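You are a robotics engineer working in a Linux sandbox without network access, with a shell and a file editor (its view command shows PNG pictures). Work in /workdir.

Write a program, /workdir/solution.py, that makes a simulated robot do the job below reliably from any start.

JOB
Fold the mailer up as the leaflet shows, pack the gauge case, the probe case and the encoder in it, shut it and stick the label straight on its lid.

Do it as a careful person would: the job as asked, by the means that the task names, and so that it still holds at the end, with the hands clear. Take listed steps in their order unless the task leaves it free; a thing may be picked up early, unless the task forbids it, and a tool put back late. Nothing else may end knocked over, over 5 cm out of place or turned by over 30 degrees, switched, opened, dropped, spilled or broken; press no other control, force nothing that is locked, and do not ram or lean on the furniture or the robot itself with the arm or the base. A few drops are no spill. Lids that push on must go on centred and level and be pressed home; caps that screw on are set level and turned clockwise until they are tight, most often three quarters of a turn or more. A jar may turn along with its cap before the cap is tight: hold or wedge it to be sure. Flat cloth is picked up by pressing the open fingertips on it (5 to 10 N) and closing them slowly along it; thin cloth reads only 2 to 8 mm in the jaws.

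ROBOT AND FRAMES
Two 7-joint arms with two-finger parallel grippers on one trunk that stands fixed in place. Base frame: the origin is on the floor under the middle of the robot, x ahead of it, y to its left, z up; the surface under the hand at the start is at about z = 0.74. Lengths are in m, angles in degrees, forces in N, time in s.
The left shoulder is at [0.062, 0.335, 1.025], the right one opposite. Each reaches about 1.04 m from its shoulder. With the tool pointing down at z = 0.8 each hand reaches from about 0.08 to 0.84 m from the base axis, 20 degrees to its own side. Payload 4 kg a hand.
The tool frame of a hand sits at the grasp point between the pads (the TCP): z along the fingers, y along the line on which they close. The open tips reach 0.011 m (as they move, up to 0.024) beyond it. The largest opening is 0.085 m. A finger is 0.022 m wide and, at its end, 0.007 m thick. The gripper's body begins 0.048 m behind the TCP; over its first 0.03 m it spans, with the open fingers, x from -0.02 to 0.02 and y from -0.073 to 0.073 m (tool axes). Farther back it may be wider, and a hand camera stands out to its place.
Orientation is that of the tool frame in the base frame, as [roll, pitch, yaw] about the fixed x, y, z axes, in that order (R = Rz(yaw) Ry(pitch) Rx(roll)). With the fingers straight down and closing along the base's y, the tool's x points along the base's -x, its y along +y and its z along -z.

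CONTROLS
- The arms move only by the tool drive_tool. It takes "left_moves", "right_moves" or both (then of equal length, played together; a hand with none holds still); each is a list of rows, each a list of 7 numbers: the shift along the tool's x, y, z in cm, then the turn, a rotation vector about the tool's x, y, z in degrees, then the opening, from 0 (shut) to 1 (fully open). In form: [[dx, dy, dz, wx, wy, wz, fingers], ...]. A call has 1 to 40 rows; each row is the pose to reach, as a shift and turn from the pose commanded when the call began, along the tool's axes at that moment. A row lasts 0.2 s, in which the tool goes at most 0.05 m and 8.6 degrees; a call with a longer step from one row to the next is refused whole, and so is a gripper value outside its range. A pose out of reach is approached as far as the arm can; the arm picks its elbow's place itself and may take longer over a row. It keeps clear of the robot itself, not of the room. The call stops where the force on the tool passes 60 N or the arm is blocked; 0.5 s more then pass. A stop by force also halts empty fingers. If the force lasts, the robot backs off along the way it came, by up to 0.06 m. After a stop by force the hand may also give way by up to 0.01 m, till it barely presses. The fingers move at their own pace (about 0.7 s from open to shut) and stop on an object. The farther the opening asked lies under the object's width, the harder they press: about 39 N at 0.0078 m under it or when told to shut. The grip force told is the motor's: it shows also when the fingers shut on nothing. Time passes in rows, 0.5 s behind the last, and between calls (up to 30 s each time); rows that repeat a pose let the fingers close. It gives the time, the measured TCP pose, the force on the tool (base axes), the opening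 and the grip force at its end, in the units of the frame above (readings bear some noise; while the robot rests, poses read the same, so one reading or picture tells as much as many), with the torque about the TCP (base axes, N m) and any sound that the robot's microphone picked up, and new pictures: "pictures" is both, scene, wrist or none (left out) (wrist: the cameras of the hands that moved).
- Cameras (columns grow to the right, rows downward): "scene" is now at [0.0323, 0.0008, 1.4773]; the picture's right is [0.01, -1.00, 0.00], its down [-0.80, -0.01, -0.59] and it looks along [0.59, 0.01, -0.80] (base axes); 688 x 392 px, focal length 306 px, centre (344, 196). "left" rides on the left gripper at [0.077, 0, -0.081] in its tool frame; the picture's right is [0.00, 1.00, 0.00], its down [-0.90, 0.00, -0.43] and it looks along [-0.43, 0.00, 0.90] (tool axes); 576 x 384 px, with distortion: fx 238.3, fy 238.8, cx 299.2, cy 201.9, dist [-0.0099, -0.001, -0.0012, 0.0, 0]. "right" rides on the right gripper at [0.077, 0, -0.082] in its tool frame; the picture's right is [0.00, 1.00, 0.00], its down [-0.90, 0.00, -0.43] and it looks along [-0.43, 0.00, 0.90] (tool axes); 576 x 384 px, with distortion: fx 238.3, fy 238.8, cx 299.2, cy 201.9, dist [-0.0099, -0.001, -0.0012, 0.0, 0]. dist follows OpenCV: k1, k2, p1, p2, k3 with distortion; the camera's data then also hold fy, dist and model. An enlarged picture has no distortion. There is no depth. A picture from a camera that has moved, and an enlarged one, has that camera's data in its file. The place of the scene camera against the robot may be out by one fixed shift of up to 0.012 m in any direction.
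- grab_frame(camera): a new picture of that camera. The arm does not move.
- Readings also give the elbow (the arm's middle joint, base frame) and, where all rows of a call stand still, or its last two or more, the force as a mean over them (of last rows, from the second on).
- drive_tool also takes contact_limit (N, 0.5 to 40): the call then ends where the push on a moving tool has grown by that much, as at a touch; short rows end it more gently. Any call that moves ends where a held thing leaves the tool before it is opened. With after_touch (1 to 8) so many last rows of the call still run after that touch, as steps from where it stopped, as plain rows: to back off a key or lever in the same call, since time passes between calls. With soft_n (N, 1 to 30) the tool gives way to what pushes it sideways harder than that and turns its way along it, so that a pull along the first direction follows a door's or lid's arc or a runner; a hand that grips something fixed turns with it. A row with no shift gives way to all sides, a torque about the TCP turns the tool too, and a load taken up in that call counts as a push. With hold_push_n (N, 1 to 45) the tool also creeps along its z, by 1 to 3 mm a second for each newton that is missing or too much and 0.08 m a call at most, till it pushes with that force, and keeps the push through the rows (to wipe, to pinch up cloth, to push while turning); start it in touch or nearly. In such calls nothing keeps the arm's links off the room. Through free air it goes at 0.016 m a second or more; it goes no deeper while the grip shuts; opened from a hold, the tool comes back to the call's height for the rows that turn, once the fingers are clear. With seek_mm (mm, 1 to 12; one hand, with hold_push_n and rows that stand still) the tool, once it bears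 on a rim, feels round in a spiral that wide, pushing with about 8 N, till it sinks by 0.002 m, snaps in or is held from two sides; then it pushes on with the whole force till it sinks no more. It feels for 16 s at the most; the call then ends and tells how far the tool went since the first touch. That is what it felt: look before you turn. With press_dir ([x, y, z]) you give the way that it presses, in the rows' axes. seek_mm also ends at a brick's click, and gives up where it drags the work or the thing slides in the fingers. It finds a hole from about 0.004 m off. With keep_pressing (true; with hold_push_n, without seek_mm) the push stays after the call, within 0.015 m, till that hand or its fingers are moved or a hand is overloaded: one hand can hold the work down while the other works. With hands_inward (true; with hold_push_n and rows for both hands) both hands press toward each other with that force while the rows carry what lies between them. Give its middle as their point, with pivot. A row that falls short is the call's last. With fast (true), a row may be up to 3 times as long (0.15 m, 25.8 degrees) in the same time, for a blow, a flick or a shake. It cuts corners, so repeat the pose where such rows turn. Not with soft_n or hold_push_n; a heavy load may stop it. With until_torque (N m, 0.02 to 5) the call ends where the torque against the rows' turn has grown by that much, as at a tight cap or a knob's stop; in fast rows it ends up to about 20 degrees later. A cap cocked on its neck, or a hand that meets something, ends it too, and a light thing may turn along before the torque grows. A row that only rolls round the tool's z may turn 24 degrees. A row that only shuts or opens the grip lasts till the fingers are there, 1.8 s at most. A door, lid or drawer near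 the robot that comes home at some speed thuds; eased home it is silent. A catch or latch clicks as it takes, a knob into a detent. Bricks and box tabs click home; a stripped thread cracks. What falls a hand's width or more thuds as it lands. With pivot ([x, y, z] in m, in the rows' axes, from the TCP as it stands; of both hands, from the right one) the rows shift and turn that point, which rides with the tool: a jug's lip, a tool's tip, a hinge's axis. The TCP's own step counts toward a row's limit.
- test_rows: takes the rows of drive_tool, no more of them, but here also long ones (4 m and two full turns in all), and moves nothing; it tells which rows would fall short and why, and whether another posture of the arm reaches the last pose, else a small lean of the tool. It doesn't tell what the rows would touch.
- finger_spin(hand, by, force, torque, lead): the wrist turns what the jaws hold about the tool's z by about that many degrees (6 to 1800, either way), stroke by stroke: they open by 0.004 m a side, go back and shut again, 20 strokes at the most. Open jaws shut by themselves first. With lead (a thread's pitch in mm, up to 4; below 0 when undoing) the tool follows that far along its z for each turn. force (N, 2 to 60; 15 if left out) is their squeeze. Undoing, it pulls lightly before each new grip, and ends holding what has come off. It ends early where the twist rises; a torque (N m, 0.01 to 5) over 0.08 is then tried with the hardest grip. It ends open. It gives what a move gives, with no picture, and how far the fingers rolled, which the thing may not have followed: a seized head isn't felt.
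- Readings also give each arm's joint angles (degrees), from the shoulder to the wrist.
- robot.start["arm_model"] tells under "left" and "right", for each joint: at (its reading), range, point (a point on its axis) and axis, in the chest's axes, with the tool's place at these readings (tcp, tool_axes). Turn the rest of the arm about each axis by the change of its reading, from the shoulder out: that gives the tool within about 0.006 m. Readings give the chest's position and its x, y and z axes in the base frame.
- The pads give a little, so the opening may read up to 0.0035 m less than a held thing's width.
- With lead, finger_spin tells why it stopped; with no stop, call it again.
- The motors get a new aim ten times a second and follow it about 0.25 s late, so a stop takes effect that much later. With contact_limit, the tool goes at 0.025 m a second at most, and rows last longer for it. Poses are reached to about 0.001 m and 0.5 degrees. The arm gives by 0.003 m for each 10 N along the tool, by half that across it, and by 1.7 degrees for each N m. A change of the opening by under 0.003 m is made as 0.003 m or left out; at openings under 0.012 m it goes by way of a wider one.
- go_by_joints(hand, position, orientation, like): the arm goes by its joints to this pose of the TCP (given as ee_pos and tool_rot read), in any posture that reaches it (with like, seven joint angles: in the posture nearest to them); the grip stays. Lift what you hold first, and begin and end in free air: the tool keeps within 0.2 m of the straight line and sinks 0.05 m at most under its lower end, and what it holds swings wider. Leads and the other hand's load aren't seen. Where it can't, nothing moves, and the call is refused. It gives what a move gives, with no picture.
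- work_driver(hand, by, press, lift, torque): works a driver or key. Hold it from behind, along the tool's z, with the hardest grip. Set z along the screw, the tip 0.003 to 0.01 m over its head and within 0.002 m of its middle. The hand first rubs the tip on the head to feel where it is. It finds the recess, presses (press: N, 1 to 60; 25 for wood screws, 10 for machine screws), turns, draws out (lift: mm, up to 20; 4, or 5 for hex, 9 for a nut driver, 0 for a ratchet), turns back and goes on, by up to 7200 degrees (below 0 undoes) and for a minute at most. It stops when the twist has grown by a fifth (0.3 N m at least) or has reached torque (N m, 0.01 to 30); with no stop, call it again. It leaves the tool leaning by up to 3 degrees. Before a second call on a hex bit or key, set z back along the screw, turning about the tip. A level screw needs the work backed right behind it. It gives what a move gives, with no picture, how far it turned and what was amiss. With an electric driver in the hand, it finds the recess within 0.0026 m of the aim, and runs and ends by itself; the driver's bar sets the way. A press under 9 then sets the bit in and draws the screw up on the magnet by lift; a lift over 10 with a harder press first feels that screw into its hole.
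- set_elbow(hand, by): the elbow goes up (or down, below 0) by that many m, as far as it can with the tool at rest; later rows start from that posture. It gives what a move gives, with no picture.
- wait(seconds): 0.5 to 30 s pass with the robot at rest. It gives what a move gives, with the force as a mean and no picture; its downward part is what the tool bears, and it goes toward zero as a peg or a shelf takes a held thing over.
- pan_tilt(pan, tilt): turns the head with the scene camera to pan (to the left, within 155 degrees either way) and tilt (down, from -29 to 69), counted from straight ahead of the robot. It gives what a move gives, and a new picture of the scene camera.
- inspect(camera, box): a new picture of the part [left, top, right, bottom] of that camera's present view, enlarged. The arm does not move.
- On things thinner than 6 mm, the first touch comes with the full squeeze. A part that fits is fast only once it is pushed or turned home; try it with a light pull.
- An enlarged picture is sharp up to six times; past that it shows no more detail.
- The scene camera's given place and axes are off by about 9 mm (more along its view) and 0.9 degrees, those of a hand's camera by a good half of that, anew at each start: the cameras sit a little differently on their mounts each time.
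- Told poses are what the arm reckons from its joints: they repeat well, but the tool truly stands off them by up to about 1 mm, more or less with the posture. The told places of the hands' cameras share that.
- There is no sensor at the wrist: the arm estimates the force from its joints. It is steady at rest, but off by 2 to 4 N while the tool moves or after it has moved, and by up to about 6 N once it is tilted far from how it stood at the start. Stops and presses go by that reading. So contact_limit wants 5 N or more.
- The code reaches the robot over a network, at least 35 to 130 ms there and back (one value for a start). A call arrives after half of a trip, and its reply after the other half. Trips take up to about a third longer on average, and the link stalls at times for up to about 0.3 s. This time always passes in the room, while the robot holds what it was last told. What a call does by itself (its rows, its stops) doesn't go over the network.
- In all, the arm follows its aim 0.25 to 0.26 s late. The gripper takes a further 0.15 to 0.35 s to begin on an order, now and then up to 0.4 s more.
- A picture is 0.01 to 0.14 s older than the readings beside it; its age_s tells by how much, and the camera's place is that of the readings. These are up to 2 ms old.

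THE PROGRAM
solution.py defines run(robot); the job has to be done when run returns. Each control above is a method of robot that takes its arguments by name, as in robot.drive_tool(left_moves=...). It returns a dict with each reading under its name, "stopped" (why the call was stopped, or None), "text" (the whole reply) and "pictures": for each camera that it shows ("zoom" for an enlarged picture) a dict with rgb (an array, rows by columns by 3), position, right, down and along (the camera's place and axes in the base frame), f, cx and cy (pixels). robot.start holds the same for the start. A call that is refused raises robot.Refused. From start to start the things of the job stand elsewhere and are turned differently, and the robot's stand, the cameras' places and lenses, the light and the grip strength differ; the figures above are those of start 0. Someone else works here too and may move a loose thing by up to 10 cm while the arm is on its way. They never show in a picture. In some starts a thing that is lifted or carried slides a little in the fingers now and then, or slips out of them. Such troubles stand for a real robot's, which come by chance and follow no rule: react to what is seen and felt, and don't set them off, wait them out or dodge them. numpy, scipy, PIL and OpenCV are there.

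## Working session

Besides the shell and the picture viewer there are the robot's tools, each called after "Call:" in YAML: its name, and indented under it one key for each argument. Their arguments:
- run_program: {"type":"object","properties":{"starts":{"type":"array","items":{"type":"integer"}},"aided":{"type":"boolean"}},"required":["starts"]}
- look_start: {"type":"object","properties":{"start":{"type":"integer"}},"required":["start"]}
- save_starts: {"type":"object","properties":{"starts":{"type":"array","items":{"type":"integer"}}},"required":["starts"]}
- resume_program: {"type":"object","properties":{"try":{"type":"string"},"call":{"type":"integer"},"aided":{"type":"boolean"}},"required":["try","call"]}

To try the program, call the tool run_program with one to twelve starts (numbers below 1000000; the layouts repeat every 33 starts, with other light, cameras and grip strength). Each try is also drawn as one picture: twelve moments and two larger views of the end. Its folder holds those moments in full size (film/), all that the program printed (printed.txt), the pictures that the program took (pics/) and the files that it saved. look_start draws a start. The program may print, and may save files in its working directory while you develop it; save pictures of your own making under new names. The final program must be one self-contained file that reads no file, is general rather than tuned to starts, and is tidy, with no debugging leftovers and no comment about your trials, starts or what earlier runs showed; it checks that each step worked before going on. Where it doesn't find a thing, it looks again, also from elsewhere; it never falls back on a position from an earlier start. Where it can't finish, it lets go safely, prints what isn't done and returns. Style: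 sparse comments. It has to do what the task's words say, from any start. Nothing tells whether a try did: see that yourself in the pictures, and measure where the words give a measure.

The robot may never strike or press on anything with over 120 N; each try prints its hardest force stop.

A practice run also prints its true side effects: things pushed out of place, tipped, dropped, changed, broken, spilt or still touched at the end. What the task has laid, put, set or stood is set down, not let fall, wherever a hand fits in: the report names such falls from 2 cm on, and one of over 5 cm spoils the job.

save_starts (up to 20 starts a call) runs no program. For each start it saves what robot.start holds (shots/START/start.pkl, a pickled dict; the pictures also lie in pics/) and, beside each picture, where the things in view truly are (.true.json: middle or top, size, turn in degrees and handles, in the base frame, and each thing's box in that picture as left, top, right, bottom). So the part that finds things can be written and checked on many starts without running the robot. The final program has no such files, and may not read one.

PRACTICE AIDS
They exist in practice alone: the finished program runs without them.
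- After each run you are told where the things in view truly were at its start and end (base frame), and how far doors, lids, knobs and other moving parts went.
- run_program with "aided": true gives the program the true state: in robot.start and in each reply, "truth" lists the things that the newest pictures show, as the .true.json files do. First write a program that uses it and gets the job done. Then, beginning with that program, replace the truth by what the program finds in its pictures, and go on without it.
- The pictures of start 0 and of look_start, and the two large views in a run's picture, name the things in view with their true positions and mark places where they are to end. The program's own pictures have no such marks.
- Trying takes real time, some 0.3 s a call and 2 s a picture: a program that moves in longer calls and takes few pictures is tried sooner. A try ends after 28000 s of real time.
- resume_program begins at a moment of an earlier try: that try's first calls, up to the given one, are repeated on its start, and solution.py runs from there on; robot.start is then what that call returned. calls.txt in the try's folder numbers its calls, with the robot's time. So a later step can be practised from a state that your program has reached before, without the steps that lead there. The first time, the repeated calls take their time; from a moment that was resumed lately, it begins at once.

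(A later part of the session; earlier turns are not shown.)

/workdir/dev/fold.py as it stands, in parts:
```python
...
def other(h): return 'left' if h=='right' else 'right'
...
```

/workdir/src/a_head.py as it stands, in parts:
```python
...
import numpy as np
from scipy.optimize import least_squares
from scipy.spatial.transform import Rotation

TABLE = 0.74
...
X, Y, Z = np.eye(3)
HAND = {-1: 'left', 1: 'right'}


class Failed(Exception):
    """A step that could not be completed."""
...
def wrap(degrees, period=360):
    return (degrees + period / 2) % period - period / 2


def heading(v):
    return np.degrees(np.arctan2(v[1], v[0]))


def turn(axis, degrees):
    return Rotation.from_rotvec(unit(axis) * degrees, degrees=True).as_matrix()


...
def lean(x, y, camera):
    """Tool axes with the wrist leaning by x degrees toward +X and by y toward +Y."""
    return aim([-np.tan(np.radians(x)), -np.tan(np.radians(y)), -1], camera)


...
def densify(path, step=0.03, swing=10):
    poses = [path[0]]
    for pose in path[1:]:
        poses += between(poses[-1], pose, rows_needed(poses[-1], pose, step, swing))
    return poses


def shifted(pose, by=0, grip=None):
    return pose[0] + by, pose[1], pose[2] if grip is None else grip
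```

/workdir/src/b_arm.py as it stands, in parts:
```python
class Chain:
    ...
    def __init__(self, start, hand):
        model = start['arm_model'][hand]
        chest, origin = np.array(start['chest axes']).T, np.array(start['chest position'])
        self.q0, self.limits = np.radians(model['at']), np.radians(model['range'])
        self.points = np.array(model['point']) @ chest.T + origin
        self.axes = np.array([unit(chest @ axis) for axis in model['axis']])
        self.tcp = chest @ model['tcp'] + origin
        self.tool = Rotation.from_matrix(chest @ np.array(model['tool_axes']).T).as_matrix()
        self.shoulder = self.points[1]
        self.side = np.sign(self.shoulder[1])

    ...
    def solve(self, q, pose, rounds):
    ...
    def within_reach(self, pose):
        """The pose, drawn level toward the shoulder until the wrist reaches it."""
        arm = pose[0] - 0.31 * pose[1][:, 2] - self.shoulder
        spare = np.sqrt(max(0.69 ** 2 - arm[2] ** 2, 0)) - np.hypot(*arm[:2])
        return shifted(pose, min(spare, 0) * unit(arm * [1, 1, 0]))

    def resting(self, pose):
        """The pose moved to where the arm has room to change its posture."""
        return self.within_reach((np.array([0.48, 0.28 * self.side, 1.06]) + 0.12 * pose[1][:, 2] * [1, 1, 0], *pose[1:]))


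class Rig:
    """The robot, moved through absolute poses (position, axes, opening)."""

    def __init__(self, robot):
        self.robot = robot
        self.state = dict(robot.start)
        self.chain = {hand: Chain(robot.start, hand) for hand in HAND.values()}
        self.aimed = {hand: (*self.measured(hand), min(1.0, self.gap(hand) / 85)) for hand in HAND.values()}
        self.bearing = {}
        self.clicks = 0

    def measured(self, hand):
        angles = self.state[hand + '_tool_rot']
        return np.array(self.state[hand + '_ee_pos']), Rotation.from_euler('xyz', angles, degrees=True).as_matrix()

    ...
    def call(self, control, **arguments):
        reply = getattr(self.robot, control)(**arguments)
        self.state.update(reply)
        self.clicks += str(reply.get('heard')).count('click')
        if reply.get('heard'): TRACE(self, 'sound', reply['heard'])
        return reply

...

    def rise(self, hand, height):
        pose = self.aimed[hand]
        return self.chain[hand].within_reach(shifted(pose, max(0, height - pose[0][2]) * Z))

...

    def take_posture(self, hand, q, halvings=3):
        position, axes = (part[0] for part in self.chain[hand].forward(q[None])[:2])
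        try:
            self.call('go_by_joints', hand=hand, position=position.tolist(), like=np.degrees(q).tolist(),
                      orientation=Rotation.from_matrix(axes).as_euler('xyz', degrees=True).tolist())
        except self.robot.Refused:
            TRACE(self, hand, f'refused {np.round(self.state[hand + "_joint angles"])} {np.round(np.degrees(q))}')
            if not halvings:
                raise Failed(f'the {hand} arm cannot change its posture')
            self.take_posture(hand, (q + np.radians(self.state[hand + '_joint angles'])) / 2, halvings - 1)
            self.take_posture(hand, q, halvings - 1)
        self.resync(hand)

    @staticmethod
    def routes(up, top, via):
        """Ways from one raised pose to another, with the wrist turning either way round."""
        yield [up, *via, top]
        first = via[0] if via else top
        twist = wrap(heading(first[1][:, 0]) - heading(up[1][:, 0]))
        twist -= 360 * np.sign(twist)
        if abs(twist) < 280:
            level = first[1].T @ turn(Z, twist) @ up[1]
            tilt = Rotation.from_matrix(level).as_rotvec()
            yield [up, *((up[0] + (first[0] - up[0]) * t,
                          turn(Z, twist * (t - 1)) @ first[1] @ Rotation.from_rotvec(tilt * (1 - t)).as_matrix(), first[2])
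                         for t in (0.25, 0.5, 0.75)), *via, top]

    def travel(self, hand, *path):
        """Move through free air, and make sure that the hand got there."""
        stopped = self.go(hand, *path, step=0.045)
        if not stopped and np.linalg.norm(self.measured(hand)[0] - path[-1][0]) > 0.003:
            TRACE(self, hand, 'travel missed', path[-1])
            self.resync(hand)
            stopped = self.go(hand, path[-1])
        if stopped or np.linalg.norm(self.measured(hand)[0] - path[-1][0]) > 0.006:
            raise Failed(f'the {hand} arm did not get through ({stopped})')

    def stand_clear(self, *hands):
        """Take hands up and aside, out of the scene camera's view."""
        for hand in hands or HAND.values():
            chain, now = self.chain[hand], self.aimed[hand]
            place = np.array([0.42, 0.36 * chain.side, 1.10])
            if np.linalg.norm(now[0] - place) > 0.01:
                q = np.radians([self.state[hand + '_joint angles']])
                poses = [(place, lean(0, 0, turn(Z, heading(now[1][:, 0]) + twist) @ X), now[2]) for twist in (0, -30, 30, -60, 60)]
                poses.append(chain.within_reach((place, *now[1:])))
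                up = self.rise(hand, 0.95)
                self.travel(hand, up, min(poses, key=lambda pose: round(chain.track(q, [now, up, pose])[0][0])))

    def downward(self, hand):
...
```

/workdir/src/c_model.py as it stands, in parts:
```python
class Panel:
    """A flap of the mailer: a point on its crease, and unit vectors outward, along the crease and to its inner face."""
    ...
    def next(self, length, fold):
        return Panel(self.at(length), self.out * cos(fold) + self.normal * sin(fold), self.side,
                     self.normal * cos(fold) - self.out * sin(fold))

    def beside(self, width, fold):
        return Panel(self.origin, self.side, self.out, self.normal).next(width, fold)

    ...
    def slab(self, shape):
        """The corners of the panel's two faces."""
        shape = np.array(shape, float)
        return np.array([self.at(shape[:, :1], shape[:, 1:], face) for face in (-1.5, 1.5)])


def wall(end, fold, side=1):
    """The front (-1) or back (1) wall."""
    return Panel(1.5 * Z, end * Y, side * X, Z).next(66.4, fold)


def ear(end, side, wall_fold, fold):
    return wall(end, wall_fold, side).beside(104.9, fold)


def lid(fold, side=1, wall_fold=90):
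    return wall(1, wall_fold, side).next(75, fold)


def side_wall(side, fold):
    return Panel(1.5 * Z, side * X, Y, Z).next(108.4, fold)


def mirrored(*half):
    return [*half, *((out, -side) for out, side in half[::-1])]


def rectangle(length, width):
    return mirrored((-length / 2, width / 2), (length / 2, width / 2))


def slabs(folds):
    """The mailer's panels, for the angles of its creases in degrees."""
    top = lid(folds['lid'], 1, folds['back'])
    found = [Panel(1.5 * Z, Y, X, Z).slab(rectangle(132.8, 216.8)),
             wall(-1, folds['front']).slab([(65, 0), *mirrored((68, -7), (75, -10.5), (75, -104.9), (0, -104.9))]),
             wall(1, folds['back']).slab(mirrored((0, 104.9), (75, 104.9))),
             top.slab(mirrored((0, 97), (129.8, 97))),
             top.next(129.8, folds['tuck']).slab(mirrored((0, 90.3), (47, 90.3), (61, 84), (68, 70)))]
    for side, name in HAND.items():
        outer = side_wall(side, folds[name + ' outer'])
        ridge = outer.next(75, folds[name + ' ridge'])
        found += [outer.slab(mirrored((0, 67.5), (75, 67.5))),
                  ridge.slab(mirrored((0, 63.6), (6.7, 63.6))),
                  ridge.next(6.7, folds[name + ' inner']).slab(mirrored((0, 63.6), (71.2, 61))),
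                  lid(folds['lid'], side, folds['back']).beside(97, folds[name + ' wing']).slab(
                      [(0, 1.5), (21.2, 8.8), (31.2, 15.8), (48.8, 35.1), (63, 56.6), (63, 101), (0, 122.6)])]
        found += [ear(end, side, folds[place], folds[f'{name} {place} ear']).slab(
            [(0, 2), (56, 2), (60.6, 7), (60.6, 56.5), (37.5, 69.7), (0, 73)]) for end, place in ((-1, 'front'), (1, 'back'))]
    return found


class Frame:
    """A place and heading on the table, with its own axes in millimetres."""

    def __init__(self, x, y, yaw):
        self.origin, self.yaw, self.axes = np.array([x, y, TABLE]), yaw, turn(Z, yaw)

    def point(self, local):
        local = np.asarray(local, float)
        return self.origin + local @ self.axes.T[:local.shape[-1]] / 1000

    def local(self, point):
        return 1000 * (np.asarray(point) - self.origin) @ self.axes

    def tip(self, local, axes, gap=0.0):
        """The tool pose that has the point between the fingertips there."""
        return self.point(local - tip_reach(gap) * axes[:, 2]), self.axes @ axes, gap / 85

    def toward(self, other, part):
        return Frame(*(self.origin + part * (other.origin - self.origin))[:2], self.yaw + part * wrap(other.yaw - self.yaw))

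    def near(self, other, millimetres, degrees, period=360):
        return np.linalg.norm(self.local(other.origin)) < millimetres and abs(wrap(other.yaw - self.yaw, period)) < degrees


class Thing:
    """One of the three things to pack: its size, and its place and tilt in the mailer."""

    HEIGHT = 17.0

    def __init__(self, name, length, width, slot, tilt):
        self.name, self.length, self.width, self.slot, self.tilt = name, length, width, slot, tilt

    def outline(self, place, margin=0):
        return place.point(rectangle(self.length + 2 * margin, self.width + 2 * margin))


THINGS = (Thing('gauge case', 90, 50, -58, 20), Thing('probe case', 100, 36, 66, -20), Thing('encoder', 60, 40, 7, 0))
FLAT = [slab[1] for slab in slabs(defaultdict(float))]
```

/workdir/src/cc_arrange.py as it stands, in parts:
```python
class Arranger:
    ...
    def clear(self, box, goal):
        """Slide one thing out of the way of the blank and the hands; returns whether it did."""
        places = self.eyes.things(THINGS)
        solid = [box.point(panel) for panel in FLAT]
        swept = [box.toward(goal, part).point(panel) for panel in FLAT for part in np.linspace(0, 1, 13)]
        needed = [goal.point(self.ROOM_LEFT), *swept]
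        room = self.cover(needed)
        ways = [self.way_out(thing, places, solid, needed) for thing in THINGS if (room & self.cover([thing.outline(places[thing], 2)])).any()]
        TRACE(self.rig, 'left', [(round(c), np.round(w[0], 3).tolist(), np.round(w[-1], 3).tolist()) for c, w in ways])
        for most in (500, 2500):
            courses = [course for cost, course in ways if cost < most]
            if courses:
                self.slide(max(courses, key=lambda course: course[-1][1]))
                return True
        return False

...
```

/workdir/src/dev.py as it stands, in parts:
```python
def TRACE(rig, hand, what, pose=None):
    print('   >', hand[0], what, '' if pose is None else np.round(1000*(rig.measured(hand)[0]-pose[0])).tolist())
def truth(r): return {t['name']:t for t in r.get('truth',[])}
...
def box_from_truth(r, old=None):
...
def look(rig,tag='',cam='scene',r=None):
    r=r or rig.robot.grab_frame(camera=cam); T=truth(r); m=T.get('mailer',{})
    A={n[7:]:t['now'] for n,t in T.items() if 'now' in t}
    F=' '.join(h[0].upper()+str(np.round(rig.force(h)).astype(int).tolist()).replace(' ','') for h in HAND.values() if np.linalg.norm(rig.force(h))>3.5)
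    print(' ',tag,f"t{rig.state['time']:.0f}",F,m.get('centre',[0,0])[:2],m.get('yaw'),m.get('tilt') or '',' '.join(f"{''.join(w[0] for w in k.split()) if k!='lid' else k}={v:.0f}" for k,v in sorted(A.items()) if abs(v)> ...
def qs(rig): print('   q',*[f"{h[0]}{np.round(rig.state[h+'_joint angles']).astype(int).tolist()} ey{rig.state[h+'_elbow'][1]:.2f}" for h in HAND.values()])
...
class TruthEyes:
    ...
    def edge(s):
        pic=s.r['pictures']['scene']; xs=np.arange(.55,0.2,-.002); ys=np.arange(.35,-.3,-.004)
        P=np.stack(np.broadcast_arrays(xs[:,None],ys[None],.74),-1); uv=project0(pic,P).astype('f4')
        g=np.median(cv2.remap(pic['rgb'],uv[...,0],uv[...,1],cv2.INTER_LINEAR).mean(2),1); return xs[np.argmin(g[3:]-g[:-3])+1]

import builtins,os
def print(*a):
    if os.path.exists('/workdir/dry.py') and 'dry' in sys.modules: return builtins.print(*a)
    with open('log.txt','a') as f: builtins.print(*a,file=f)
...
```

View /tmp/m.png

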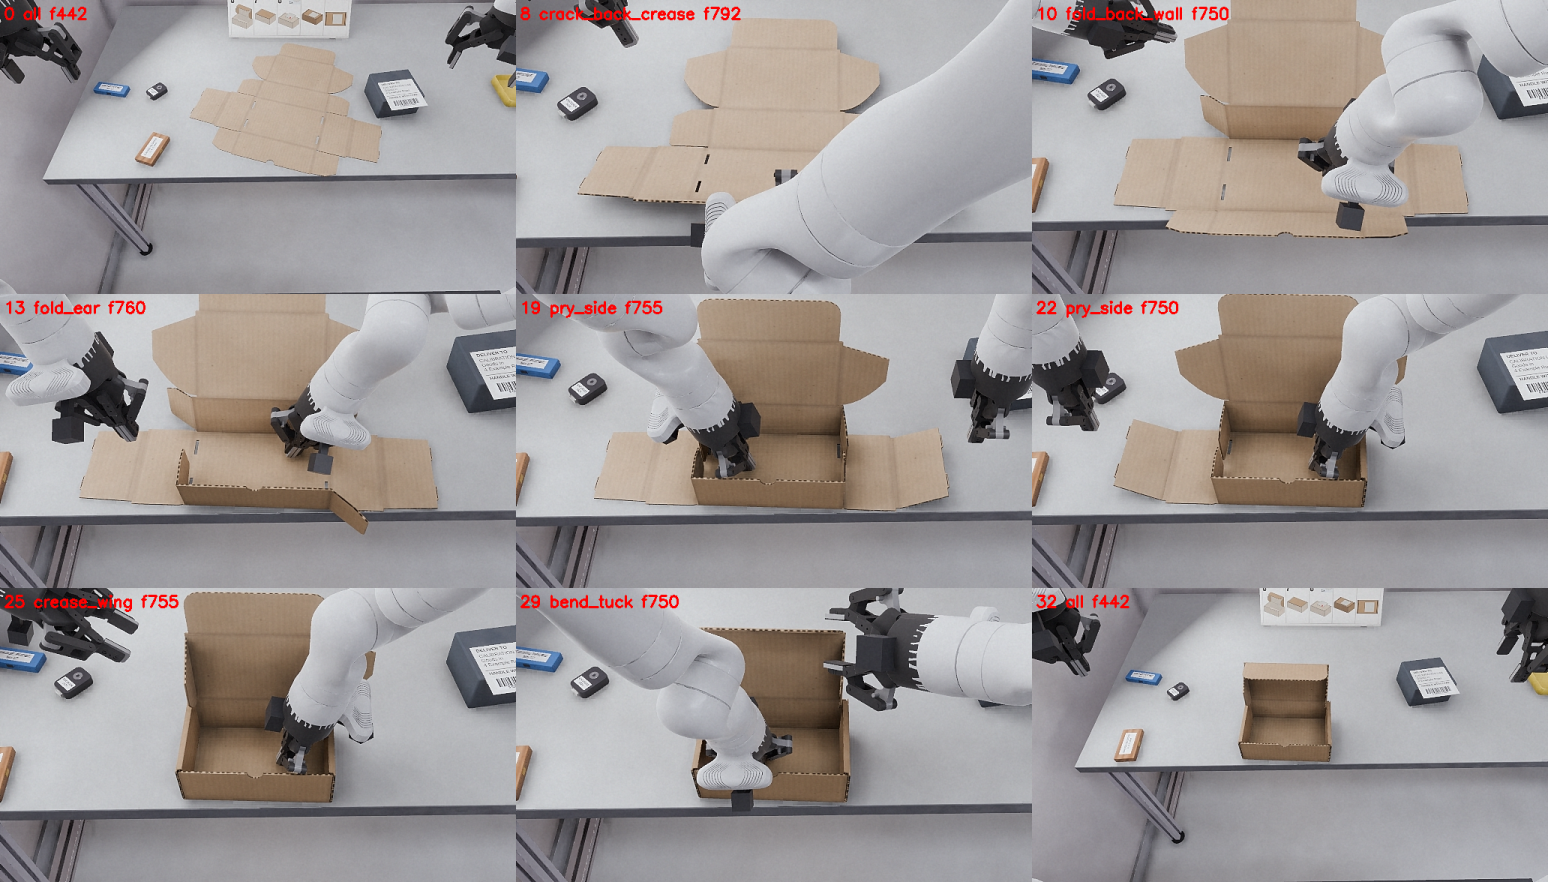

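```bash
cd /workdir; python3 - <<'E'
p='src/c_model.py'; s=open(p).read()
old=s[s.index("def slabs(folds):"):s.index("class Frame:")]
new='''class Solid:
    """Slabs, as the corners of their two faces."""

    def __init__(self, slabs):
        self.corners = np.concatenate(slabs, 1)
        self.rings = np.split(np.arange(self.corners.shape[1]), np.cumsum([slab.shape[1] for slab in slabs])[:-1])
        self.following = np.concatenate([np.roll(ring, -1) for ring in self.rings])

    def outlines(self):
        return [self.corners[1, ring] for ring in self.rings]


def block(length, width, bottom, top):
    return Solid([np.array([[(*corner, z) for corner in rectangle(length, width)] for z in (bottom, top)])])


def mailer(folds):
    """The mailer's panels, for the angles of its creases in degrees; 'rocked' lifts it about the back wall's crease."""
    folds = defaultdict(float, folds)
    top = lid(folds['lid'], 1, folds['back'])
    slabs = [Panel(1.5 * Z, Y, X, Z).slab(rectangle(132.8, 216.8)),
             wall(-1, folds['front']).slab([(65, 0), *mirrored((68, -7), (75, -10.5), (75, -104.9), (0, -104.9))]),
             wall(1, folds['back']).slab(mirrored((0, 104.9), (75, 104.9))),
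             top.slab(mirrored((0, 97), (129.8, 97))),
             top.next(129.8, folds['tuck']).slab(mirrored((0, 90.3), (47, 90.3), (61, 84), (68, 70)))]
    for side, name in HAND.items():
        outer = side_wall(side, folds[name + ' outer'])
        ridge = outer.next(75, folds[name + ' ridge'])
        slabs += [outer.slab(mirrored((0, 67.5), (75, 67.5))),
                  ridge.slab(mirrored((0, 63.6), (6.7, 63.6))),
                  ridge.next(6.7, folds[name + ' inner']).slab(mirrored((0, 63.6), (71.2, 61))),
                  lid(folds['lid'], side, folds['back']).beside(97, folds[name + ' wing']).slab(
                      [(0, 1.5), (21.2, 8.8), (31.2, 15.8), (48.8, 35.1), (63, 56.6), (63, 101), (0, 122.6)])]
        slabs += [ear(end, side, folds[place], folds[f'{name} {place} ear']).slab(
            [(0, 2), (56, 2), (60.6, 7), (60.6, 56.5), (37.5, 69.7), (0, 73)]) for end, place in ENDS.items()]
    solid, crease = Solid(slabs), wall(1, 0).origin
    solid.corners = (solid.corners - crease) @ turn(X, folds['rocked']) + crease
    return solid


'''
s=s.replace(old,new).replace("FLAT = [slab[1] for slab in slabs(defaultdict(float))]\n","BLANK = mailer({})\nLABEL = block(100, 100, 75, 75)\n")
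s=s.replace('''    def near(self''','''    def moved(self, x, y, yaw):
        return Frame(*self.point((x, y))[:2], self.yaw + yaw)

    def near(self''')
s=s.replace('''"""One of the three things to pack: its size, and its place and tilt in the mailer."""''','''"""One of the three things to pack: its colour and size, and its place and tilt in the mailer."""''')
s=s.replace('''name, length, width, slot, tilt):
        self.name, self.length, self.width, self.slot, self.tilt = name, length, width, slot, tilt
''','''name, colour, length, width, slot, tilt):
        self.name, self.colour, self.length, self.width, self.slot, self.tilt = name, colour, length, width, slot, tilt
        self.solid = block(length, width, 0, self.HEIGHT)
''')
s=s.replace("THINGS = (Thing('gauge case', 90, 50, -58, 20), Thing('probe case', 100, 36, 66, -20), Thing('encoder', 60, 40, 7, 0))",
"THINGS = (Thing('gauge case', 'brown', 90, 50, -58, 20), Thing('probe case', 'blue', 100, 36, 66, -20),\n          Thing('encoder', 'black', 60, 40, 7, 0))")
open(p,'w').write(s)
p='src/a_head.py'; s=open(p).read()
s=s.replace("HAND = {-1: 'left', 1: 'right'}\n","HAND = {-1: 'left', 1: 'right'}\nENDS = {-1: 'front', 1: 'back'}\n").replace("from scipy.optimize import least_squares\n","from scipy.spatial import cKDTree\n")
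open(p,'w').write(s)
p='src/dev.py'; s=open(p).read()
s="from scipy.optimize import least_squares\n"+s
open(p,'w').write(s)
p='src/cc_arrange.py'; s=open(p).read()
s=s.replace("for panel in FLAT","for panel in BLANK.outlines()")
open(p,'w').write(s)
E
cat > src/c_view.py <<'E'


class View:
    """A picture, balanced so that the table reads 1 in each colour, and the camera that took it."""

    def __init__(self, picture, error):
        self.position, self.error = np.array(picture['position']), error
        self.axes = np.column_stack([picture[axis] for axis in ('right', 'down', 'along')])
        self.focal, self.centre = picture['f'], np.array([picture['cx'], picture['cy']])
        rgb = cv2.GaussianBlur(picture['rgb'].astype(np.float32), (0, 0), 0.8)
        self.shape, light = rgb.shape[:2], rgb.mean(2)
        bright = rgb[light > 0.65 * np.percentile(light, 90)]
        grey = bright[np.argsort(bright[:, 0] - bright[:, 2])[len(bright) // 10:len(bright) * 4 // 10]]
        rgb /= np.median(grey, 0)
        self.light, warm = rgb.mean(2), rgb[..., 0] - rgb[..., 2]
        self.colour = {'brown': warm / 0.11, 'blue': -warm / 0.18, 'black': (1 - self.light - 2 * np.abs(warm)) / 0.42,
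                       'dark': (1 - self.light) / 0.35, 'white': self.light / 0.75}

    def pose(self, error=None):
        error = self.error if error is None else error
        return self.position + self.axes @ error[:3] / 1000, self.axes @ Rotation.from_rotvec(error[3:], degrees=True).as_matrix()

    def project(self, points, error=None):
        position, axes = self.pose(error)
        seen = (points - position) @ axes
        return self.focal * seen[..., :2] / seen[..., 2:] + self.centre

    def on_level(self, pixels, height):
        """The points that these pixels show at a height over the table, in mm."""
        position, axes = self.pose()
        rays = (pixels - self.centre) / self.focal @ axes.T[:2] + axes[:, 2]
        return position + rays * (TABLE + height / 1000 - position[2]) / rays[..., 2:]

    def patches(self, mask, height, least, most):
        """The convex hulls of a mask's patches whose area at that height lies between these numbers of cm2."""
        mask = cv2.morphologyEx(mask.astype(np.uint8), cv2.MORPH_CLOSE, np.ones((3, 3)))
        hulls = [cv2.convexHull(contour)[:, 0] for contour in cv2.findContours(mask, cv2.RETR_EXTERNAL, cv2.CHAIN_APPROX_SIMPLE)[0]]
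        for hull in hulls:
            moments = cv2.moments(self.on_level(hull, height)[:, :2].astype(np.float32))
            if least < 1e4 * moments['m00'] < most:
                yield hull, np.array([moments['m10'], moments['m01']]) / moments['m00']

    def filled(self, polygons):
        mask = np.zeros(self.shape, np.uint8)
        for polygon in polygons:
            cv2.fillPoly(mask, [np.round(16 * polygon).astype(np.int32)], 1, shift=4)
        return mask

    def silhouette(self, solid, pixels):
        sides = np.stack([*pixels, *pixels[::-1, solid.following]], 1)
        return self.filled([*sides, *(face[ring] for face in pixels for ring in solid.rings)])

    def covered(self, solid, place):
        return self.silhouette(solid, self.project(place.point(solid.corners))) > 0


def sample(image, pixels, outside=np.nan):
    flat = pixels.reshape(-1, pixels.shape[-2], 2).astype(np.float32)
    return cv2.remap(image, flat, None, cv2.INTER_LINEAR, borderValue=outside).reshape(pixels.shape[:-1])


class Outline:
    """Points along a solid's silhouette in a picture, and their outward normals."""

    def __init__(self, view, solid, pixels, spacing=5):
        run = (pixels[:, solid.following] - pixels).mean(0)
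        length = np.linalg.norm(run, axis=1)
        counts = (np.minimum(length, 1000) // spacing).astype(int)
        start = np.tile(np.repeat(np.arange(len(counts)), counts), 2)
        part = np.tile(np.concatenate([(np.arange(count) + 0.5) / count for count in counts if count]), 2)[:, None]
        normal = run[start, ::-1] * [1, -1] / (length[start] * np.repeat([1, -1], len(start) // 2))[:, None]
        points = pixels[:, start] * (1 - part) + pixels[:, solid.following[start]] * part
        face = (points * normal).sum(2).argmax(0)
        beyond = points[face, np.arange(len(face)), None] + normal[:, None] * np.array([[2], [5]])
        keep = sample(view.silhouette(solid, pixels).astype(np.float32), beyond).max(1) < 0.3
        self.face, self.start, self.end = face[keep], start[keep], solid.following[start[keep]]
        self.part, self.normal = part[keep], normal[keep]

    def along(self, corners):
        return corners[self.face, self.start] * (1 - self.part) + corners[self.face, self.end] * self.part

    def offsets(self, pixels, colour, reach):
        """How far outward of each point the colour ends, or nan where it doesn't within reach."""
        steps = np.arange(-reach - 2, reach + 2.1, 0.25)
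        profile = sample(colour, self.along(pixels)[:, None] + steps[:, None] * self.normal[:, None])
        inside, outside = profile[:, :-16], profile[:, 16:]
        drop = np.nan_to_num(profile[:, 4:-12] - profile[:, 12:-4]) * ((inside > 0.9) & (outside < 0.9) & (inside - outside > 0.4))
        best = drop.argmax(1)
        return np.where((best > 0) & (best < drop.shape[1] - 1), steps[8 + best], np.nan)


def match(view, mask, solid, places, span):
    """Of these places, shifted by up to span mm, the one where the solid's outline lies nearest to the mask's."""
    border = cv2.morphologyEx(mask.astype(np.uint8), cv2.MORPH_GRADIENT, np.ones((3, 3)))
    distance = cv2.distanceTransform(1 - border, cv2.DIST_L2, 3)
    shifts = np.array([(x, y, 0) for x in np.linspace(-span, span, 17) for y in np.linspace(-span, span, 17)]) / 1000
    found = []
    for place in places:
        corners = place.point(solid.corners)
        points = Outline(view, solid, view.project(corners)).along(corners)
        if len(points):
            points = points[::1 + len(points) // 120]
            costs = np.minimum(sample(distance, view.project(points + shifts[:, None]), 8), 8).mean(1)
            costs += np.linalg.norm(shifts, axis=1)
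            found.append((costs.min(), Frame(*(place.origin + shifts[costs.argmin()])[:2], place.yaw)))
    return min(found, key=lambda option: option[0])[1] if found else places[0]


def adjust(model, spread, views, colour, reaches=(10, 6, 4, 3, 3)):
    """Fit numbers with this spread, which the model turns into a solid and its corners in each view, to the colour's edges.

    Returns them, and the share of the outline that lies on an edge.
    """
    numbers, spread = np.zeros(len(spread)), np.array(spread, float)
    for reach in reaches:
        solid, pixels = model(numbers)
        nudged = [model(numbers + nudge)[1] for nudge in 0.01 * np.eye(len(spread))]
        slopes, offsets = [], []
        for number, view in enumerate(views):
            outline = Outline(view, solid, pixels[number])
            offsets.append(outline.offsets(pixels[number], view.colour[colour], reach))
            slopes.append([100 * (outline.along(other[number] - pixels[number]) * outline.normal).sum(1) for other in nudged])
        slopes, offsets = np.hstack(slopes).T, np.hstack(offsets)
        seen, step = np.isfinite(offsets), np.zeros(len(spread))
        slopes, offsets = slopes[seen], offsets[seen]
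        for _ in range(8):
            weighted = slopes.T / (4 + 4 * ((slopes @ step - offsets) / (0.25 * reach)) ** 2)
            step = np.linalg.solve(weighted @ slopes + np.diag(spread ** -2), weighted @ offsets - numbers / spread ** 2)
        numbers = numbers + step
    return numbers, (np.abs(slopes @ step - offsets) < 1.5).sum() / max(len(seen), 1)


def settle(view, solid, place, colour):
    """The place fitted to the picture, and the share of the outline that bears it out."""
    numbers, share = adjust(lambda numbers: (solid, [view.project(place.moved(*numbers).point(solid.corners))]), (15, 15, 10), [view], colour)
    return place.moved(*numbers), share
E
cat > src/c_eyes.py <<'E'


def best_of(options, enough):
    """Of (place, share) pairs, the place that is best borne out, if that is enough."""
    place, share = max(options, key=lambda option: option[1], default=(None, 0))
    SHARES.append(round(float(share), 2))
    return place if share >= enough else None


def find_blank(view):
    mask = view.colour['brown'] > 1
    places = [Frame(*middle, yaw).moved(0, -75, 0) for _, middle in view.patches(mask, 0, 700, 3000) for yaw in range(0, 360, 3)]
    return best_of([settle(view, BLANK, match(view, mask, BLANK, places, 56), 'brown')], 0.5) if places else None


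def find_thing(view, thing, allowed):
    options, area = [], thing.length * thing.width / 100
    for hull, middle in view.patches((view.colour[thing.colour] > 1) & allowed, thing.HEIGHT / 2, 0.5 * area, 2.4 * area):
        place = match(view, view.filled([hull]), thing.solid, [Frame(*middle, yaw) for yaw in range(0, 180, 5)], 12)
        options.append(settle(view, thing.solid, place, thing.colour))
    return best_of(options, 0.45)


def find_label(view):
    """The label on its feeder: a white square in a dark patch, toward whose middle its top points."""
    options = []
    for feeder, behind in view.patches((view.colour['dark'] > 1) & (view.colour['brown'] < 0.7), 45, 110, 420):
        for hull, middle in view.patches((view.colour['white'] > 1) & (view.filled([feeder]) > 0), 75, 55, 125):
            yaw = heading(behind - middle) - 90
            place = match(view, view.filled([hull]), LABEL, [Frame(*middle, yaw + turned) for turned in range(-45, 45, 3)], 16)
            options.append(settle(view, LABEL, place, 'white'))
    return best_of(options, 0.45)


def follow(view, box, folds):
    """The mailer's place near its last one, and the share of its outline that bears it out."""
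    loose = [crease for crease, angle in folds.items() if angle % 90]
    places = [box.moved(0, 0, turned) for turned in (0, -2, 2, -4, 4, -7, 7)]
    place = match(view, view.colour['brown'] > 1, mailer(folds), places, 24)

    def model(numbers):
        solid = mailer({**folds, **{crease: folds[crease] + more for crease, more in zip(loose, numbers[3:])}})
        return solid, [view.project(place.moved(*numbers[:3]).point(solid.corners))]

    numbers, share = adjust(model, (6, 6, 2, *[5] * len(loose)), [view], 'brown')
    FITTED.clear(); FITTED.update({crease: round(folds[crease] + more) for crease, more in zip(loose, numbers[3:])})
    return place.moved(*numbers[:3]), share
SHARES = []; FITTED = {}
E
cat > src/mk.sh <<'E'
#!/bin/bash
cd /workdir/src; cat a_head.py b_arm.py c_model.py c_view.py c_eyes.py dev.py cc_arrange.py "$@" > /workdir/solution.py; python3 -m py_compile /workdir/solution.py
E
cp solution.py /tmp/sol_061.py; src/mk.sh d_fold.py e_label.py f_pack.py t1.py
cat > /tmp/tv.py <<'E'
import pickle,glob,sys,time,numpy as np,cv2
sys.path.insert(0,'/workdir')
from dry import S
def load(f): return pickle.load(open(f,'rb'))
def tb(d,old=None): return S.box_from_truth({'truth':list(d['truth'].values())},old)
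def calib(d):
    v=S.View(d['zoom'],np.zeros(6)); B=tb(d); f=S.find_blank(v); P=B.point(S.BLANK.corners)
    # start from the error that maps truth on the found place
    e=S.least_squares(lambda e:np.r_[(v.project(P,e)-v.project(f.point(S.BLANK.corners))).ravel(),e*.01],np.zeros(6)).x
    n,sh=S.adjust(lambda n:(S.BLANK,[v.project(P,e+n)]),[15]*3+[1.5]*3,[v],'brown'); return e+n,sh,B.local(f.origin)
NAMES={'front wall':'front','back wall':'back','lid':'lid','tuck flap':'tuck'}
for h in('left','right'): NAMES.update({f'{h} outer wall':h+' outer',f'{h} wall top':h+' ridge',f'{h} inner wall':h+' inner',f'{h} lid wing':h+' wing',f'{h} front ear':h+' front ear',f'{h} back ear':h+' back ear'})
def err(B,f,per=360): return None if f is None else np.r_[B.local(f.origin)[:2],S.wrap(f.yaw-B.yaw,per)].round(1).tolist()
if __name__=='__main__':
  for r in sys.argv[1:]:
    fs=sorted(glob.glob(f'/workdir/runs/{r}/d*.pkl')); d=load(fs[0]); t=time.time(); e,sh,off=calib(d); print(r,'err',e.round(1),round(sh,2),off.round(1),round(time.time()-t,1))
    folds={}; B=None
    for f in fs:
        d=load(f); v=S.View(d['zoom'],e); old=B; B=tb(d,B); T=d['truth']; t=time.time(); S.SHARES.clear()
        for k,n in NAMES.items():
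            if 'mailer '+k in T:
                a=T['mailer '+k]['now']; folds[n]=0 if abs(a)<1.5 else 90 if abs(a-90)<.6 else a+np.random.randn()*2
        folds['rocked']=T.get('mailer',{}).get('tilt',0)
        if d['tag']=='all':
            free=~cv2.dilate(v.covered(S.mailer(folds),B).astype('u1'),np.ones((5,5))).astype(bool)
            o=[err(B,S.find_blank(v)) if not any(folds.values()) else '']+[err(S.Frame(*T[k.name]['centre'][:2],T[k.name]['yaw']),S.find_thing(v,k,free),180) if k.name in T else '-' for k in S.THINGS]+[err(S.Frame(*T['label']['centre'][:2],T['label']['yaw']),S.find_label(v))]
            print(f[-7:-4],*o,S.SHARES,round(time.time()-t,1))
        else:
            p,sh=S.follow(v,old.moved(*np.random.randn(3)*[2,2,1]),folds); print(f[-7:-4],d['tag'][:12],err(B,p),round(sh,2),end=' | ' if int(f[-7:-4])%3 else '\n')
E
python3 /tmp/tv.py 060_start6
```

```text
060_start6 err [-0.6 23.   0.5 -0.4  0.6  0.3] 1.0 [-12.8  30.7   0. ] 0.5
000 [-0.0, -0.0, 0.0] [1.0, -2.6, -0.8] [3.7, -2.9, 0.2] [1.2, 3.6, -2.3] [-2.3, 1.6, -0.1] [0.99, 0.83, 0.95, 0.57, 0.88] 0.7
001 [0.1, 0.1, -0.0] [0.8, -2.5, -0.1] [3.7, -3.0, -0.1] [1.6, 3.9, 1.6] [-2.1, 1.5, 0.0] [1.0, 0.75, 0.95, 0.57, 0.88] 0.8
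002 [0.0, 0.0, -0.0] [-1.2, -6.0, 1.2] [3.7, -3.0, 0.1] [-4.9, 4.6, -3.4] [-2.2, 1.6, 0.0] [0.99, 0.96, 0.95, 0.64, 0.88] 0.7
003 [0.1, -0.1, -0.0] [-1.0, -6.4, 1.4] [3.7, -3.1, -0.3] [-3.7, 3.4, 0.8] [-2.1, 1.5, -0.0] [1.0, 0.81, 1.0, 0.5, 0.88] 0.9
004 [0.8, -0.4, 0.3] [-2.1, -5.7, 2.5] [4.1, -2.8, -0.4] [-4.6, 4.4, 0.6] [-2.2, 1.6, 0.0] [0.99, 0.85, 0.9, 0.64, 0.88] 1.1
005 [0.3, -0.6, 0.3] [-2.1, -5.9, 2.1] [3.9, -2.9, 0.1] [1.4, 3.4, 0.5] [-2.1, 1.7, -0.1] [1.0, 0.88, 0.95, 0.57, 0.88] 1.1
006 hold [1.0, -0.5, 0.3] 0.73
007 pry_front_wa [1.1, -1.0, 0.4] 0.74 | 008 crack_back_c [-0.1, -3.0, 1.1] 0.26 | 009 hold [0.7, -0.9, 0.3] 0.72
010 fold_back_wa [1.2, -0.9, 0.3] 0.78 | 011 hold [0.8, -0.9, 0.3] 0.81 | 012 fold_front_w [0.5, -0.7, 0.2] 0.52
013 fold_ear [1.3, -0.7, 0.2] 0.81 | 014 fold_ear [1.3, -0.5, 0.2] 0.84 | 015 hold [0.7, -0.8, 0.2] 0.74
016 fold_ear [0.9, -0.7, 0.2] 0.78 | 017 fold_ear [1.0, -0.9, 0.2] 0.81 | 018 nudge_walls [0.5, -0.9, 0.2] 0.81
019 pry_side [0.7, -0.7, 0.3] 0.8 | 020 roll_side [-0.8, -1.0, 0.3] 0.6 | 021 hold [-0.6, -1.1, 0.4] 0.63
022 pry_side [-0.7, -0.8, -0.1] 0.75 | 023 roll_side [0.7, -0.8, 0.0] 0.54 | 024 bend_wing [0.7, -0.8, 0.4] 0.64
025 crease_wing [0.6, -0.7, 0.2] 0.73 | 026 hold [-0.9, -0.8, 0.4] 0.58 | 027 bend_wing [-0.7, -0.8, 0.2] 0.65
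028 crease_wing [-0.4, -0.8, 0.2] 0.72 | 029 bend_tuck [-0.5, -0.6, 0.3] 0.78 | 030 crease_tuck [-0.5, -0.7, 0.4] 0.7
031 run [0.3, -0.9, 0.2] 0.91 | 032  [-2.2, -5.7, 2.5] [4.0, -2.6, 0.1] [1.5, 3.6, 0.1] [-2.1, 1.8, 0.1] [0.85, 0.9, 0.57, 0.88] 0.5
033  [-212.8, 800.6, 0.9] [3.9, -2.9, -0.8] [1.3, 3.5, 1.0] [-2.1, 1.5, 0.1] [0.75, 0.9, 0.57, 0.88] 0.4
034  [-212.9, 800.6, 0.5] None [1.5, 3.4, 0.8] [-2.1, 1.6, 0.1] [0.75, 0.0, 0.57, 0.88] 0.4
035 run [0.2, -1.0, 0.2] 0.91 | 036 run [0.6, -1.0, 0.4] 0.93
037  - - None [-2.2, 1.5, -0.1] [0.1, 0.88] 0.1
038 run [0.6, -0.9, 0.1] 0.92 | 
```

```bash
cd /workdir
python3 - <<'E'
p='src/c_eyes.py'; s=open(p).read()
s=s[:s.index("def follow(")]+'''def find_edge(view):
    """The x of the table's front edge, where its light top gives way to its dark face."""
    xs, ys = np.arange(0.56, 0.20, -0.002), np.arange(-0.3, 0.35, 0.004)
    light = np.median(sample(view.light, view.project(np.stack(np.broadcast_arrays(xs[:, None], ys, TABLE), -1)), 1), 1)
    drop = light[:-3] - light[3:]
    first = np.flatnonzero(drop > max(0.15, 0.7 * drop.max()))
    return xs[first[0] + 2] if len(first) else None


def follow(view, box, folds, span=24, turns=(0, 2, 4, 7)):
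    """The mailer's place near its last one, and the share of its outline that bears it out."""
    loose = [crease for crease, angle in folds.items() if angle % 90]
    place = match(view, view.colour['brown'] > 1, mailer(folds), [box.moved(0, 0, turned) for turned in np.union1d(turns, np.negative(turns))], span)

    def model(numbers):
        solid = mailer({**folds, **{crease: folds[crease] + more for crease, more in zip(loose, numbers[3:])}})
        return solid, [view.project(place.moved(*numbers[:3]).point(solid.corners))]

    numbers, share = adjust(model, (6, 6, 2, *[5] * len(loose)), [view], 'brown')
    FITTED.clear(); FITTED.update({crease: round(folds[crease] + more) for crease, more in zip(loose, numbers[3:])})
    return place.moved(*numbers[:3]), share


def area(xs, ys, zs=(0,)):
    return np.array([(x, y, TABLE + z) for z in zs for x, y in zip(np.repeat(xs, 2), (*ys, *ys[::-1]))])


class Eyes:
    """The cameras, and what is known of the mailer: its place (box) and the angles of its creases (folds)."""

    SPREAD = {'scene': [14] * 3 + [1.0] * 3, 'left': [5] * 3 + [0.5] * 3, 'right': [5] * 3 + [0.5] * 3}

    def __init__(self, rig):
        self.rig = rig
        self.errors = {camera: np.zeros(6) for camera in self.SPREAD}
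        self.scene = View(rig.call('pan_tilt', pan=0, tilt=50)['pictures']['scene'], self.errors['scene'])
        self.box, self.folds, self.edge = None, {}, None

    def view(self, camera, region):
        """An enlarged picture that takes in these points."""
        whole = self.scene if camera == 'scene' else View(self.rig.call('grab_frame', camera=camera)['pictures'][camera], self.errors[camera])
        pixels = np.clip(whole.project(region), 0, whole.shape[::-1]).astype(int)
        reply = self.rig.call('inspect', camera=camera, box=[*pixels.min(0).tolist(), *pixels.max(0).tolist()])
        SAVE(self, camera, reply)
        return View(reply['pictures']['zoom'], self.errors[camera])

    def hover(self, hand, spot, yaw):
        """Hold a hand's camera over a spot, on the side of it that yaw names."""
        pose = Frame(*spot[:2], yaw).tip((80, 0, 270), lean(0, 0, X), 85)
        self.rig.approach(hand, [self.rig.chain[hand].within_reach(pose)], 1.02)

    def search(self, name, find, region):
        """Look for something with the scene camera, and failing that with a hand's from several places."""
        middle = region.mean(0)
        hand = 'left' if middle[1] > 0 else 'right'
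        for shift in (None, None, (0, 0), (-0.1, 0), (0.1, 0)):
            if shift is not None:
                self.hover(hand, np.clip(middle[:2] + shift, -0.3, [0.75, 0.3]), 180)
            found = find(self.view('scene' if shift is None else hand, region))
            self.rig.stand_clear(hand if shift else None)
            if found is not None:
                return found
        raise Failed(f'the {name} was not found')

    def calibrate(self):
        """Find how each camera sits on its mount, from views of the flat blank."""
        for _ in range(3):
            self.blank()
            guess, corners = self.box, self.box.point(BLANK.corners[1])
            region = guess.point(1.15 * BLANK.corners[1])
            views = [('scene', self.view('scene', region))]
            for side, hand in HAND.items():
                for x, y, yaw in ((-0.03, 0.1, 180), (-0.05, -0.03, 90), (-0.1, 0.1, 0)):
                    self.hover(hand, corners.mean(0)[:2] + (x, -side * y), side * yaw)
                    views.append((hand, self.view(hand, region)))
                self.rig.stand_clear(hand)
            if self.reconcile(views) > 0.7:
                self.edge = self.search('edge of the table', find_edge, area((0.2, 0.56), (-0.3, 0.35)))
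                return
        raise Failed('the cameras could not be matched to each other')

    def reconcile(self, views):
        """Fit the cameras' errors so that all views show the blank in one place; returns how well they then do."""
        found = [(camera, view, find_blank(view)) for camera, view in views]
        found = [(camera, view, place) for camera, view, place in found if place]
        if len(found) < len(views) - 1:
            return 0
        spread = np.array([30, 30, 3, *np.ravel(list(self.SPREAD.values()))])

        def model(numbers):
            errors = dict(zip(self.SPREAD, numbers[3:].reshape(3, 6)))
            corners = self.box.moved(*numbers[:3]).point(BLANK.corners)
            return BLANK, [view.project(corners, errors[camera]) for camera, view, _ in found]

        seen = np.array([view.project(place.point(BLANK.corners)) for _, view, place in found])
        rough = least_squares(lambda numbers: np.append((model(numbers)[1] - seen) / 10, numbers / spread), 0 * spread).x
        numbers, share = adjust(model, spread, [view for _, view, _ in found], 'brown', start=rough)
        for camera, error in zip(self.SPREAD, numbers[3:].reshape(3, 6)):
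            self.errors[camera][:] = error
        TRACE(self.rig, 'cal', (round(share, 2), numbers.round(1).tolist()))
        return share

    def note(self, box, folds):
        self.box, self.folds = box, folds
        self.rig.obstacles = cKDTree(box.point(mailer(folds).points()))
        CHECK(self)
        return box

    def blank(self):
        return self.note(self.search('blank', find_blank, area((0.25, 0.95), (-0.45, 0.45))), {})

    def label(self):
        rough = self.search('label', find_label, area((self.edge, self.edge + 0.5), (-0.7, -0.15), (0, 0.08)))
        return self.search('label', find_label, rough.moved(0, 20, 0).point(block(200, 200, 0, 80).corners.reshape(-1, 3)))

    def things(self, things):
        region = area((self.edge + 0.005, self.edge + 0.53), (-0.05, 0.65))

        def find(view):
            taken = cv2.dilate(view.covered(mailer(self.folds), self.box).astype(np.uint8), np.ones((7, 7)))
            places = {thing: find_thing(view, thing, view.filled([view.project(region)]) > taken) for thing in things}
            return places if all(places.values()) else None

        return self.search(' or '.join(thing.name for thing in things), find, region)

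    def track(self, expected=()):
        """Find the mailer again; returns whether its creases look as expected rather than as they were."""
        after = {**self.folds, **dict(expected)}
        corners = np.vstack([mailer(folds).corners[1] for folds in (self.folds, after)])
        for margin, span, turns in ((35, 24, (0, 2, 4, 7)), (130, 120, range(0, 61, 3))):
            view = self.view('scene', self.box.point(np.vstack([corners + margin * (X + Y), corners - margin * (X + Y)])))
            evidence = np.where(view.colour['brown'] > 1, 1, -0.5)
            box, share = follow(view, self.box, after, span, turns)
            worked = evidence[view.covered(mailer(after), box)].sum() > evidence[view.covered(mailer(self.folds), box)].sum() - 200
            SHARES.append((round(share, 2), int(evidence[view.covered(mailer(after), box)].sum() - evidence[view.covered(mailer(self.folds), box)].sum())))
            if not worked:
                box, share = follow(view, self.box, self.folds, span, turns)
            if share > 0.33:
                self.note(box, after if worked else self.folds)
                return worked
        raise Failed('the mailer was lost from sight')
SHARES = []; FITTED = {}
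'''
s=s.replace("            self.rig.stand_clear(hand if shift else None)\n            if found is not None:\n                return found\n","            if shift or found is None:\n                self.rig.stand_clear()\n            if found is not None:\n                return found\n")
open(p,'w').write(s)

p='src/c_view.py'; s=open(p).read()
s=s.replace("def adjust(model, spread, views, colour, reaches=(10, 6, 4, 3, 3)):","def adjust(model, spread, views, colour, start=0):")
s=s.replace("numbers, spread = np.zeros(len(spread)), np.array(spread, float)\n    for reach in reaches:","numbers, spread = start + np.zeros(len(spread)), np.array(spread, float)\n    for reach in (10, 6, 4, 3, 3):")
open(p,'w').write(s)
p='src/a_head.py'; s=open(p).read()
s=s.replace("from scipy.spatial import cKDTree\n","from scipy.optimize import least_squares\nfrom scipy.spatial import cKDTree\n")
open(p,'w').write(s)
p='src/c_model.py'; s=open(p).read()
s=s.replace('''for ring in self.rings]


def block''','''for ring in self.rings]

    def points(self):
        """Points spread over the slabs."""
        rims = [np.linspace(outline, np.roll(outline, -1, 0), 12).reshape(-1, 3) for outline in self.outlines()]
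        return np.vstack([np.linspace(rim, rim.mean(0), 5).reshape(-1, 3) for rim in rims])


def block''')
open(p,'w').write(s)

p='src/b_arm.py'; s=open(p).read()
old=s[s.index("    def rise(self"):s.index("    def take_posture")]
new='''    def raised(self, hand, pose, height):
        return self.chain[hand].within_reach(shifted(pose, max(0, height - pose[0][2]) * Z))

    def passes(self, route):
        """Whether the hand keeps off the obstacles on a route, or at least comes no nearer than at its ends."""
        if self.obstacles is None:
            return True
        gaps = []
        for position, axes, opening in densify(route, 0.02):
            balls = np.array([*self.BODY, *((0, side * (42 * opening + out), z, 18) for side in HAND for out, z in ((0, 8), (8, -20)))]) / 1000
            gaps.append((self.obstacles.query(position + balls[:, :3] @ axes.T)[0] - balls[:, 3]).min())
        return min(gaps) > min(0.012, gaps[0] - 0.002, gaps[-1] - 0.002)

    def approach(self, hand, path, height=0.93):
        """Bring the hand from above to the first pose of a path, in a posture that suits all of it."""
        chain, now = self.chain[hand], self.aimed[hand]
        least, _ = chain.best(path)
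        if least > 30:
            raise Failed(f'the {hand} arm cannot reach its work')
        q = np.radians([self.state[hand + '_joint angles']])
        for height in height + np.array([0, 0.06, 0.12, 0.18]):
            up, top = self.raised(hand, now, height), self.raised(hand, path[0], height)
            for route in self.routes(up, top):
                if self.passes(route) and chain.track(q, [now, *route, *path])[0][0] < least + 0.5:
                    TRACE(self, hand, 'direct %.1f %.2f' % (least, height))
                    return self.travel(hand, *route, path[0])
            if self.passes([up, chain.resting(up)]) and self.passes([chain.resting(top), top]):
                break
        cost, q = chain.best([chain.resting(top), top, *path])
        TRACE(self, hand, 'by joints %.1f %.1f %.2f' % (least, cost, height))
        if cost > 30:
            raise Failed(f'the {hand} arm cannot reach its work')
        self.travel(hand, up, chain.resting(up))
        self.take_posture(hand, q)
        self.travel(hand, chain.resting(top), top, path[0])

'''
s=s.replace(old,new)
old=s[s.index("    def routes("):s.index("    def travel(")]
new='''    def routes(up, top):
        """Ways from one raised pose to another, with the wrist turning either way round."""
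        yield [up, top]
        twist = wrap(heading(top[1][:, 0]) - heading(up[1][:, 0]))
        twist -= 360 * np.sign(twist)
        if abs(twist) < 280:
            tilt = Rotation.from_matrix(top[1].T @ turn(Z, twist) @ up[1]).as_rotvec()
            yield [up, *((up[0] + (top[0] - up[0]) * t,
                          turn(Z, twist * (t - 1)) @ top[1] @ Rotation.from_rotvec(tilt * (1 - t)).as_matrix(), top[2])
                         for t in (0.25, 0.5, 0.75)), top]

'''
s=s.replace(old,new)
s=s.replace('''                up = self.rise(hand, 0.95)
                self.travel(hand, up, min(poses, key=lambda pose: round(chain.track(q, [now, up, pose])[0][0])))
''','''                routes = [[self.raised(hand, now, height), pose] for height in (0.95, 1.08) for pose in poses]
                self.travel(hand, *min(routes, key=lambda route: (not self.passes(route), round(chain.track(q, [now, *route])[0][0]))))
''')
s=s.replace('''    """The robot, moved through absolute poses (position, axes, opening)."""
''','''    """The robot, moved through absolute poses (position, axes, opening)."""

    # Balls (x, y, z, radius in mm, tool axes) that make up the hand and wrist behind the fingers.
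    BODY = [(0, 45, -55, 28), (0, -45, -55, 28), (0, 0, -85, 32), (81, 0, -101, 25), (42, 0, -110, 25), (-35, 0, -105, 28),
            (45, 22, -155, 35), (45, -22, -155, 35), *((0, 0, z, 48) for z in range(-140, -321, -45))]
''')
s=s.replace("        self.bearing = {}\n","        self.bearing, self.obstacles = {}, None\n")
open(p,'w').write(s)

p='src/dev.py'; s=open(p).read()
old=s[s.index("import pickle\nDATA"):s.index("import builtins")]
new='''import pickle,sys
DATA=[]; LAST={}
def caller(skip=('view','search','track','note','step','<lambda>','find','blank','SAVE','CHECK','caller')):
    f=sys._getframe(1)
    while f.f_code.co_name in skip: f=f.f_back
    return f.f_code.co_name
def SAVE(eyes,cam,r):
    T=truth(r); LAST.update(T); LAST['r']=r
    st={k:v for k,v in eyes.rig.state.items() if k not in('pictures','text','truth','arm_model')}
    d=dict(tag=caller(),cam=cam,zoom=r['pictures']['zoom'],truth=T,state=st,errors={k:v.copy() for k,v in eyes.errors.items()},folds=dict(eyes.folds),box=eyes.box and (*eyes.box.origin[:2],eyes.box.yaw),edge=eyes.edge)
    pickle.dump(d,open(f'd{len(DATA):03d}.pkl','wb')); DATA.append(cam)
def off(B,f,per=360): return np.r_[B.local(f.origin)[:2],wrap(f.yaw-B.yaw,per)].round(1).tolist()
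def CHECK(eyes):
    B=box_from_truth(LAST['r']); b=eyes.box
    tag=f"{len(DATA)-1} {STEP[0] if caller() in('fold_tray','fold_lid') else caller()} {SHARES[-1:]} "+(f"e{off(B,b)}" if B else f"{b.origin[:2].round(3)} {b.yaw:.1f} "+' '.join(f"{''.join(w[0] for w in k.split())}={v}" for k,v in FITTED.items() if k in('front','back','lid')))
    look(eyes.rig,tag,r=LAST['r']); SHARES.clear()
STEP=['']
def tof(name): t=LAST.get(name); return t and Frame(*t['centre'][:2],t['yaw'])

'''
s=s.replace(old,new).replace("from scipy.optimize import least_squares\n","")
s=s.replace("""F,m.get('centre',[0,0])[:2],m.get('yaw'),m.get('tilt') or '',""","""F,*((m['centre'][:2],m['yaw'],m['tilt'] or '') if m else ()),""")
open(p,'w').write(s)
E
cat > src/t2.py <<'E'

def run(robot):
    rig=Rig(robot); eyes=Eyes(rig)
    if rig.state['left_elbow'][1]>.39: rig.call('set_elbow',hand='left',by=.2)
    rig.stand_clear(); eyes.calibrate(); eyes.blank(); print('edge',eyes.edge)
    P=eyes.things(THINGS); print([tof(k.name) and off(tof(k.name),P[k],180) for k in THINGS],SHARES); L=eyes.label(); print(off(tof('label'),L),SHARES)
    eyes.hover('right',L.origin,180); R=L.moved(0,20,0).point(block(200,200,0,80).corners.reshape(-1,3)); f=find_label(eyes.view('right',R)); print(f and off(tof('label'),f),SHARES[-1:])
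E
src/mk.sh t2.py
```

```text
(no output)
```

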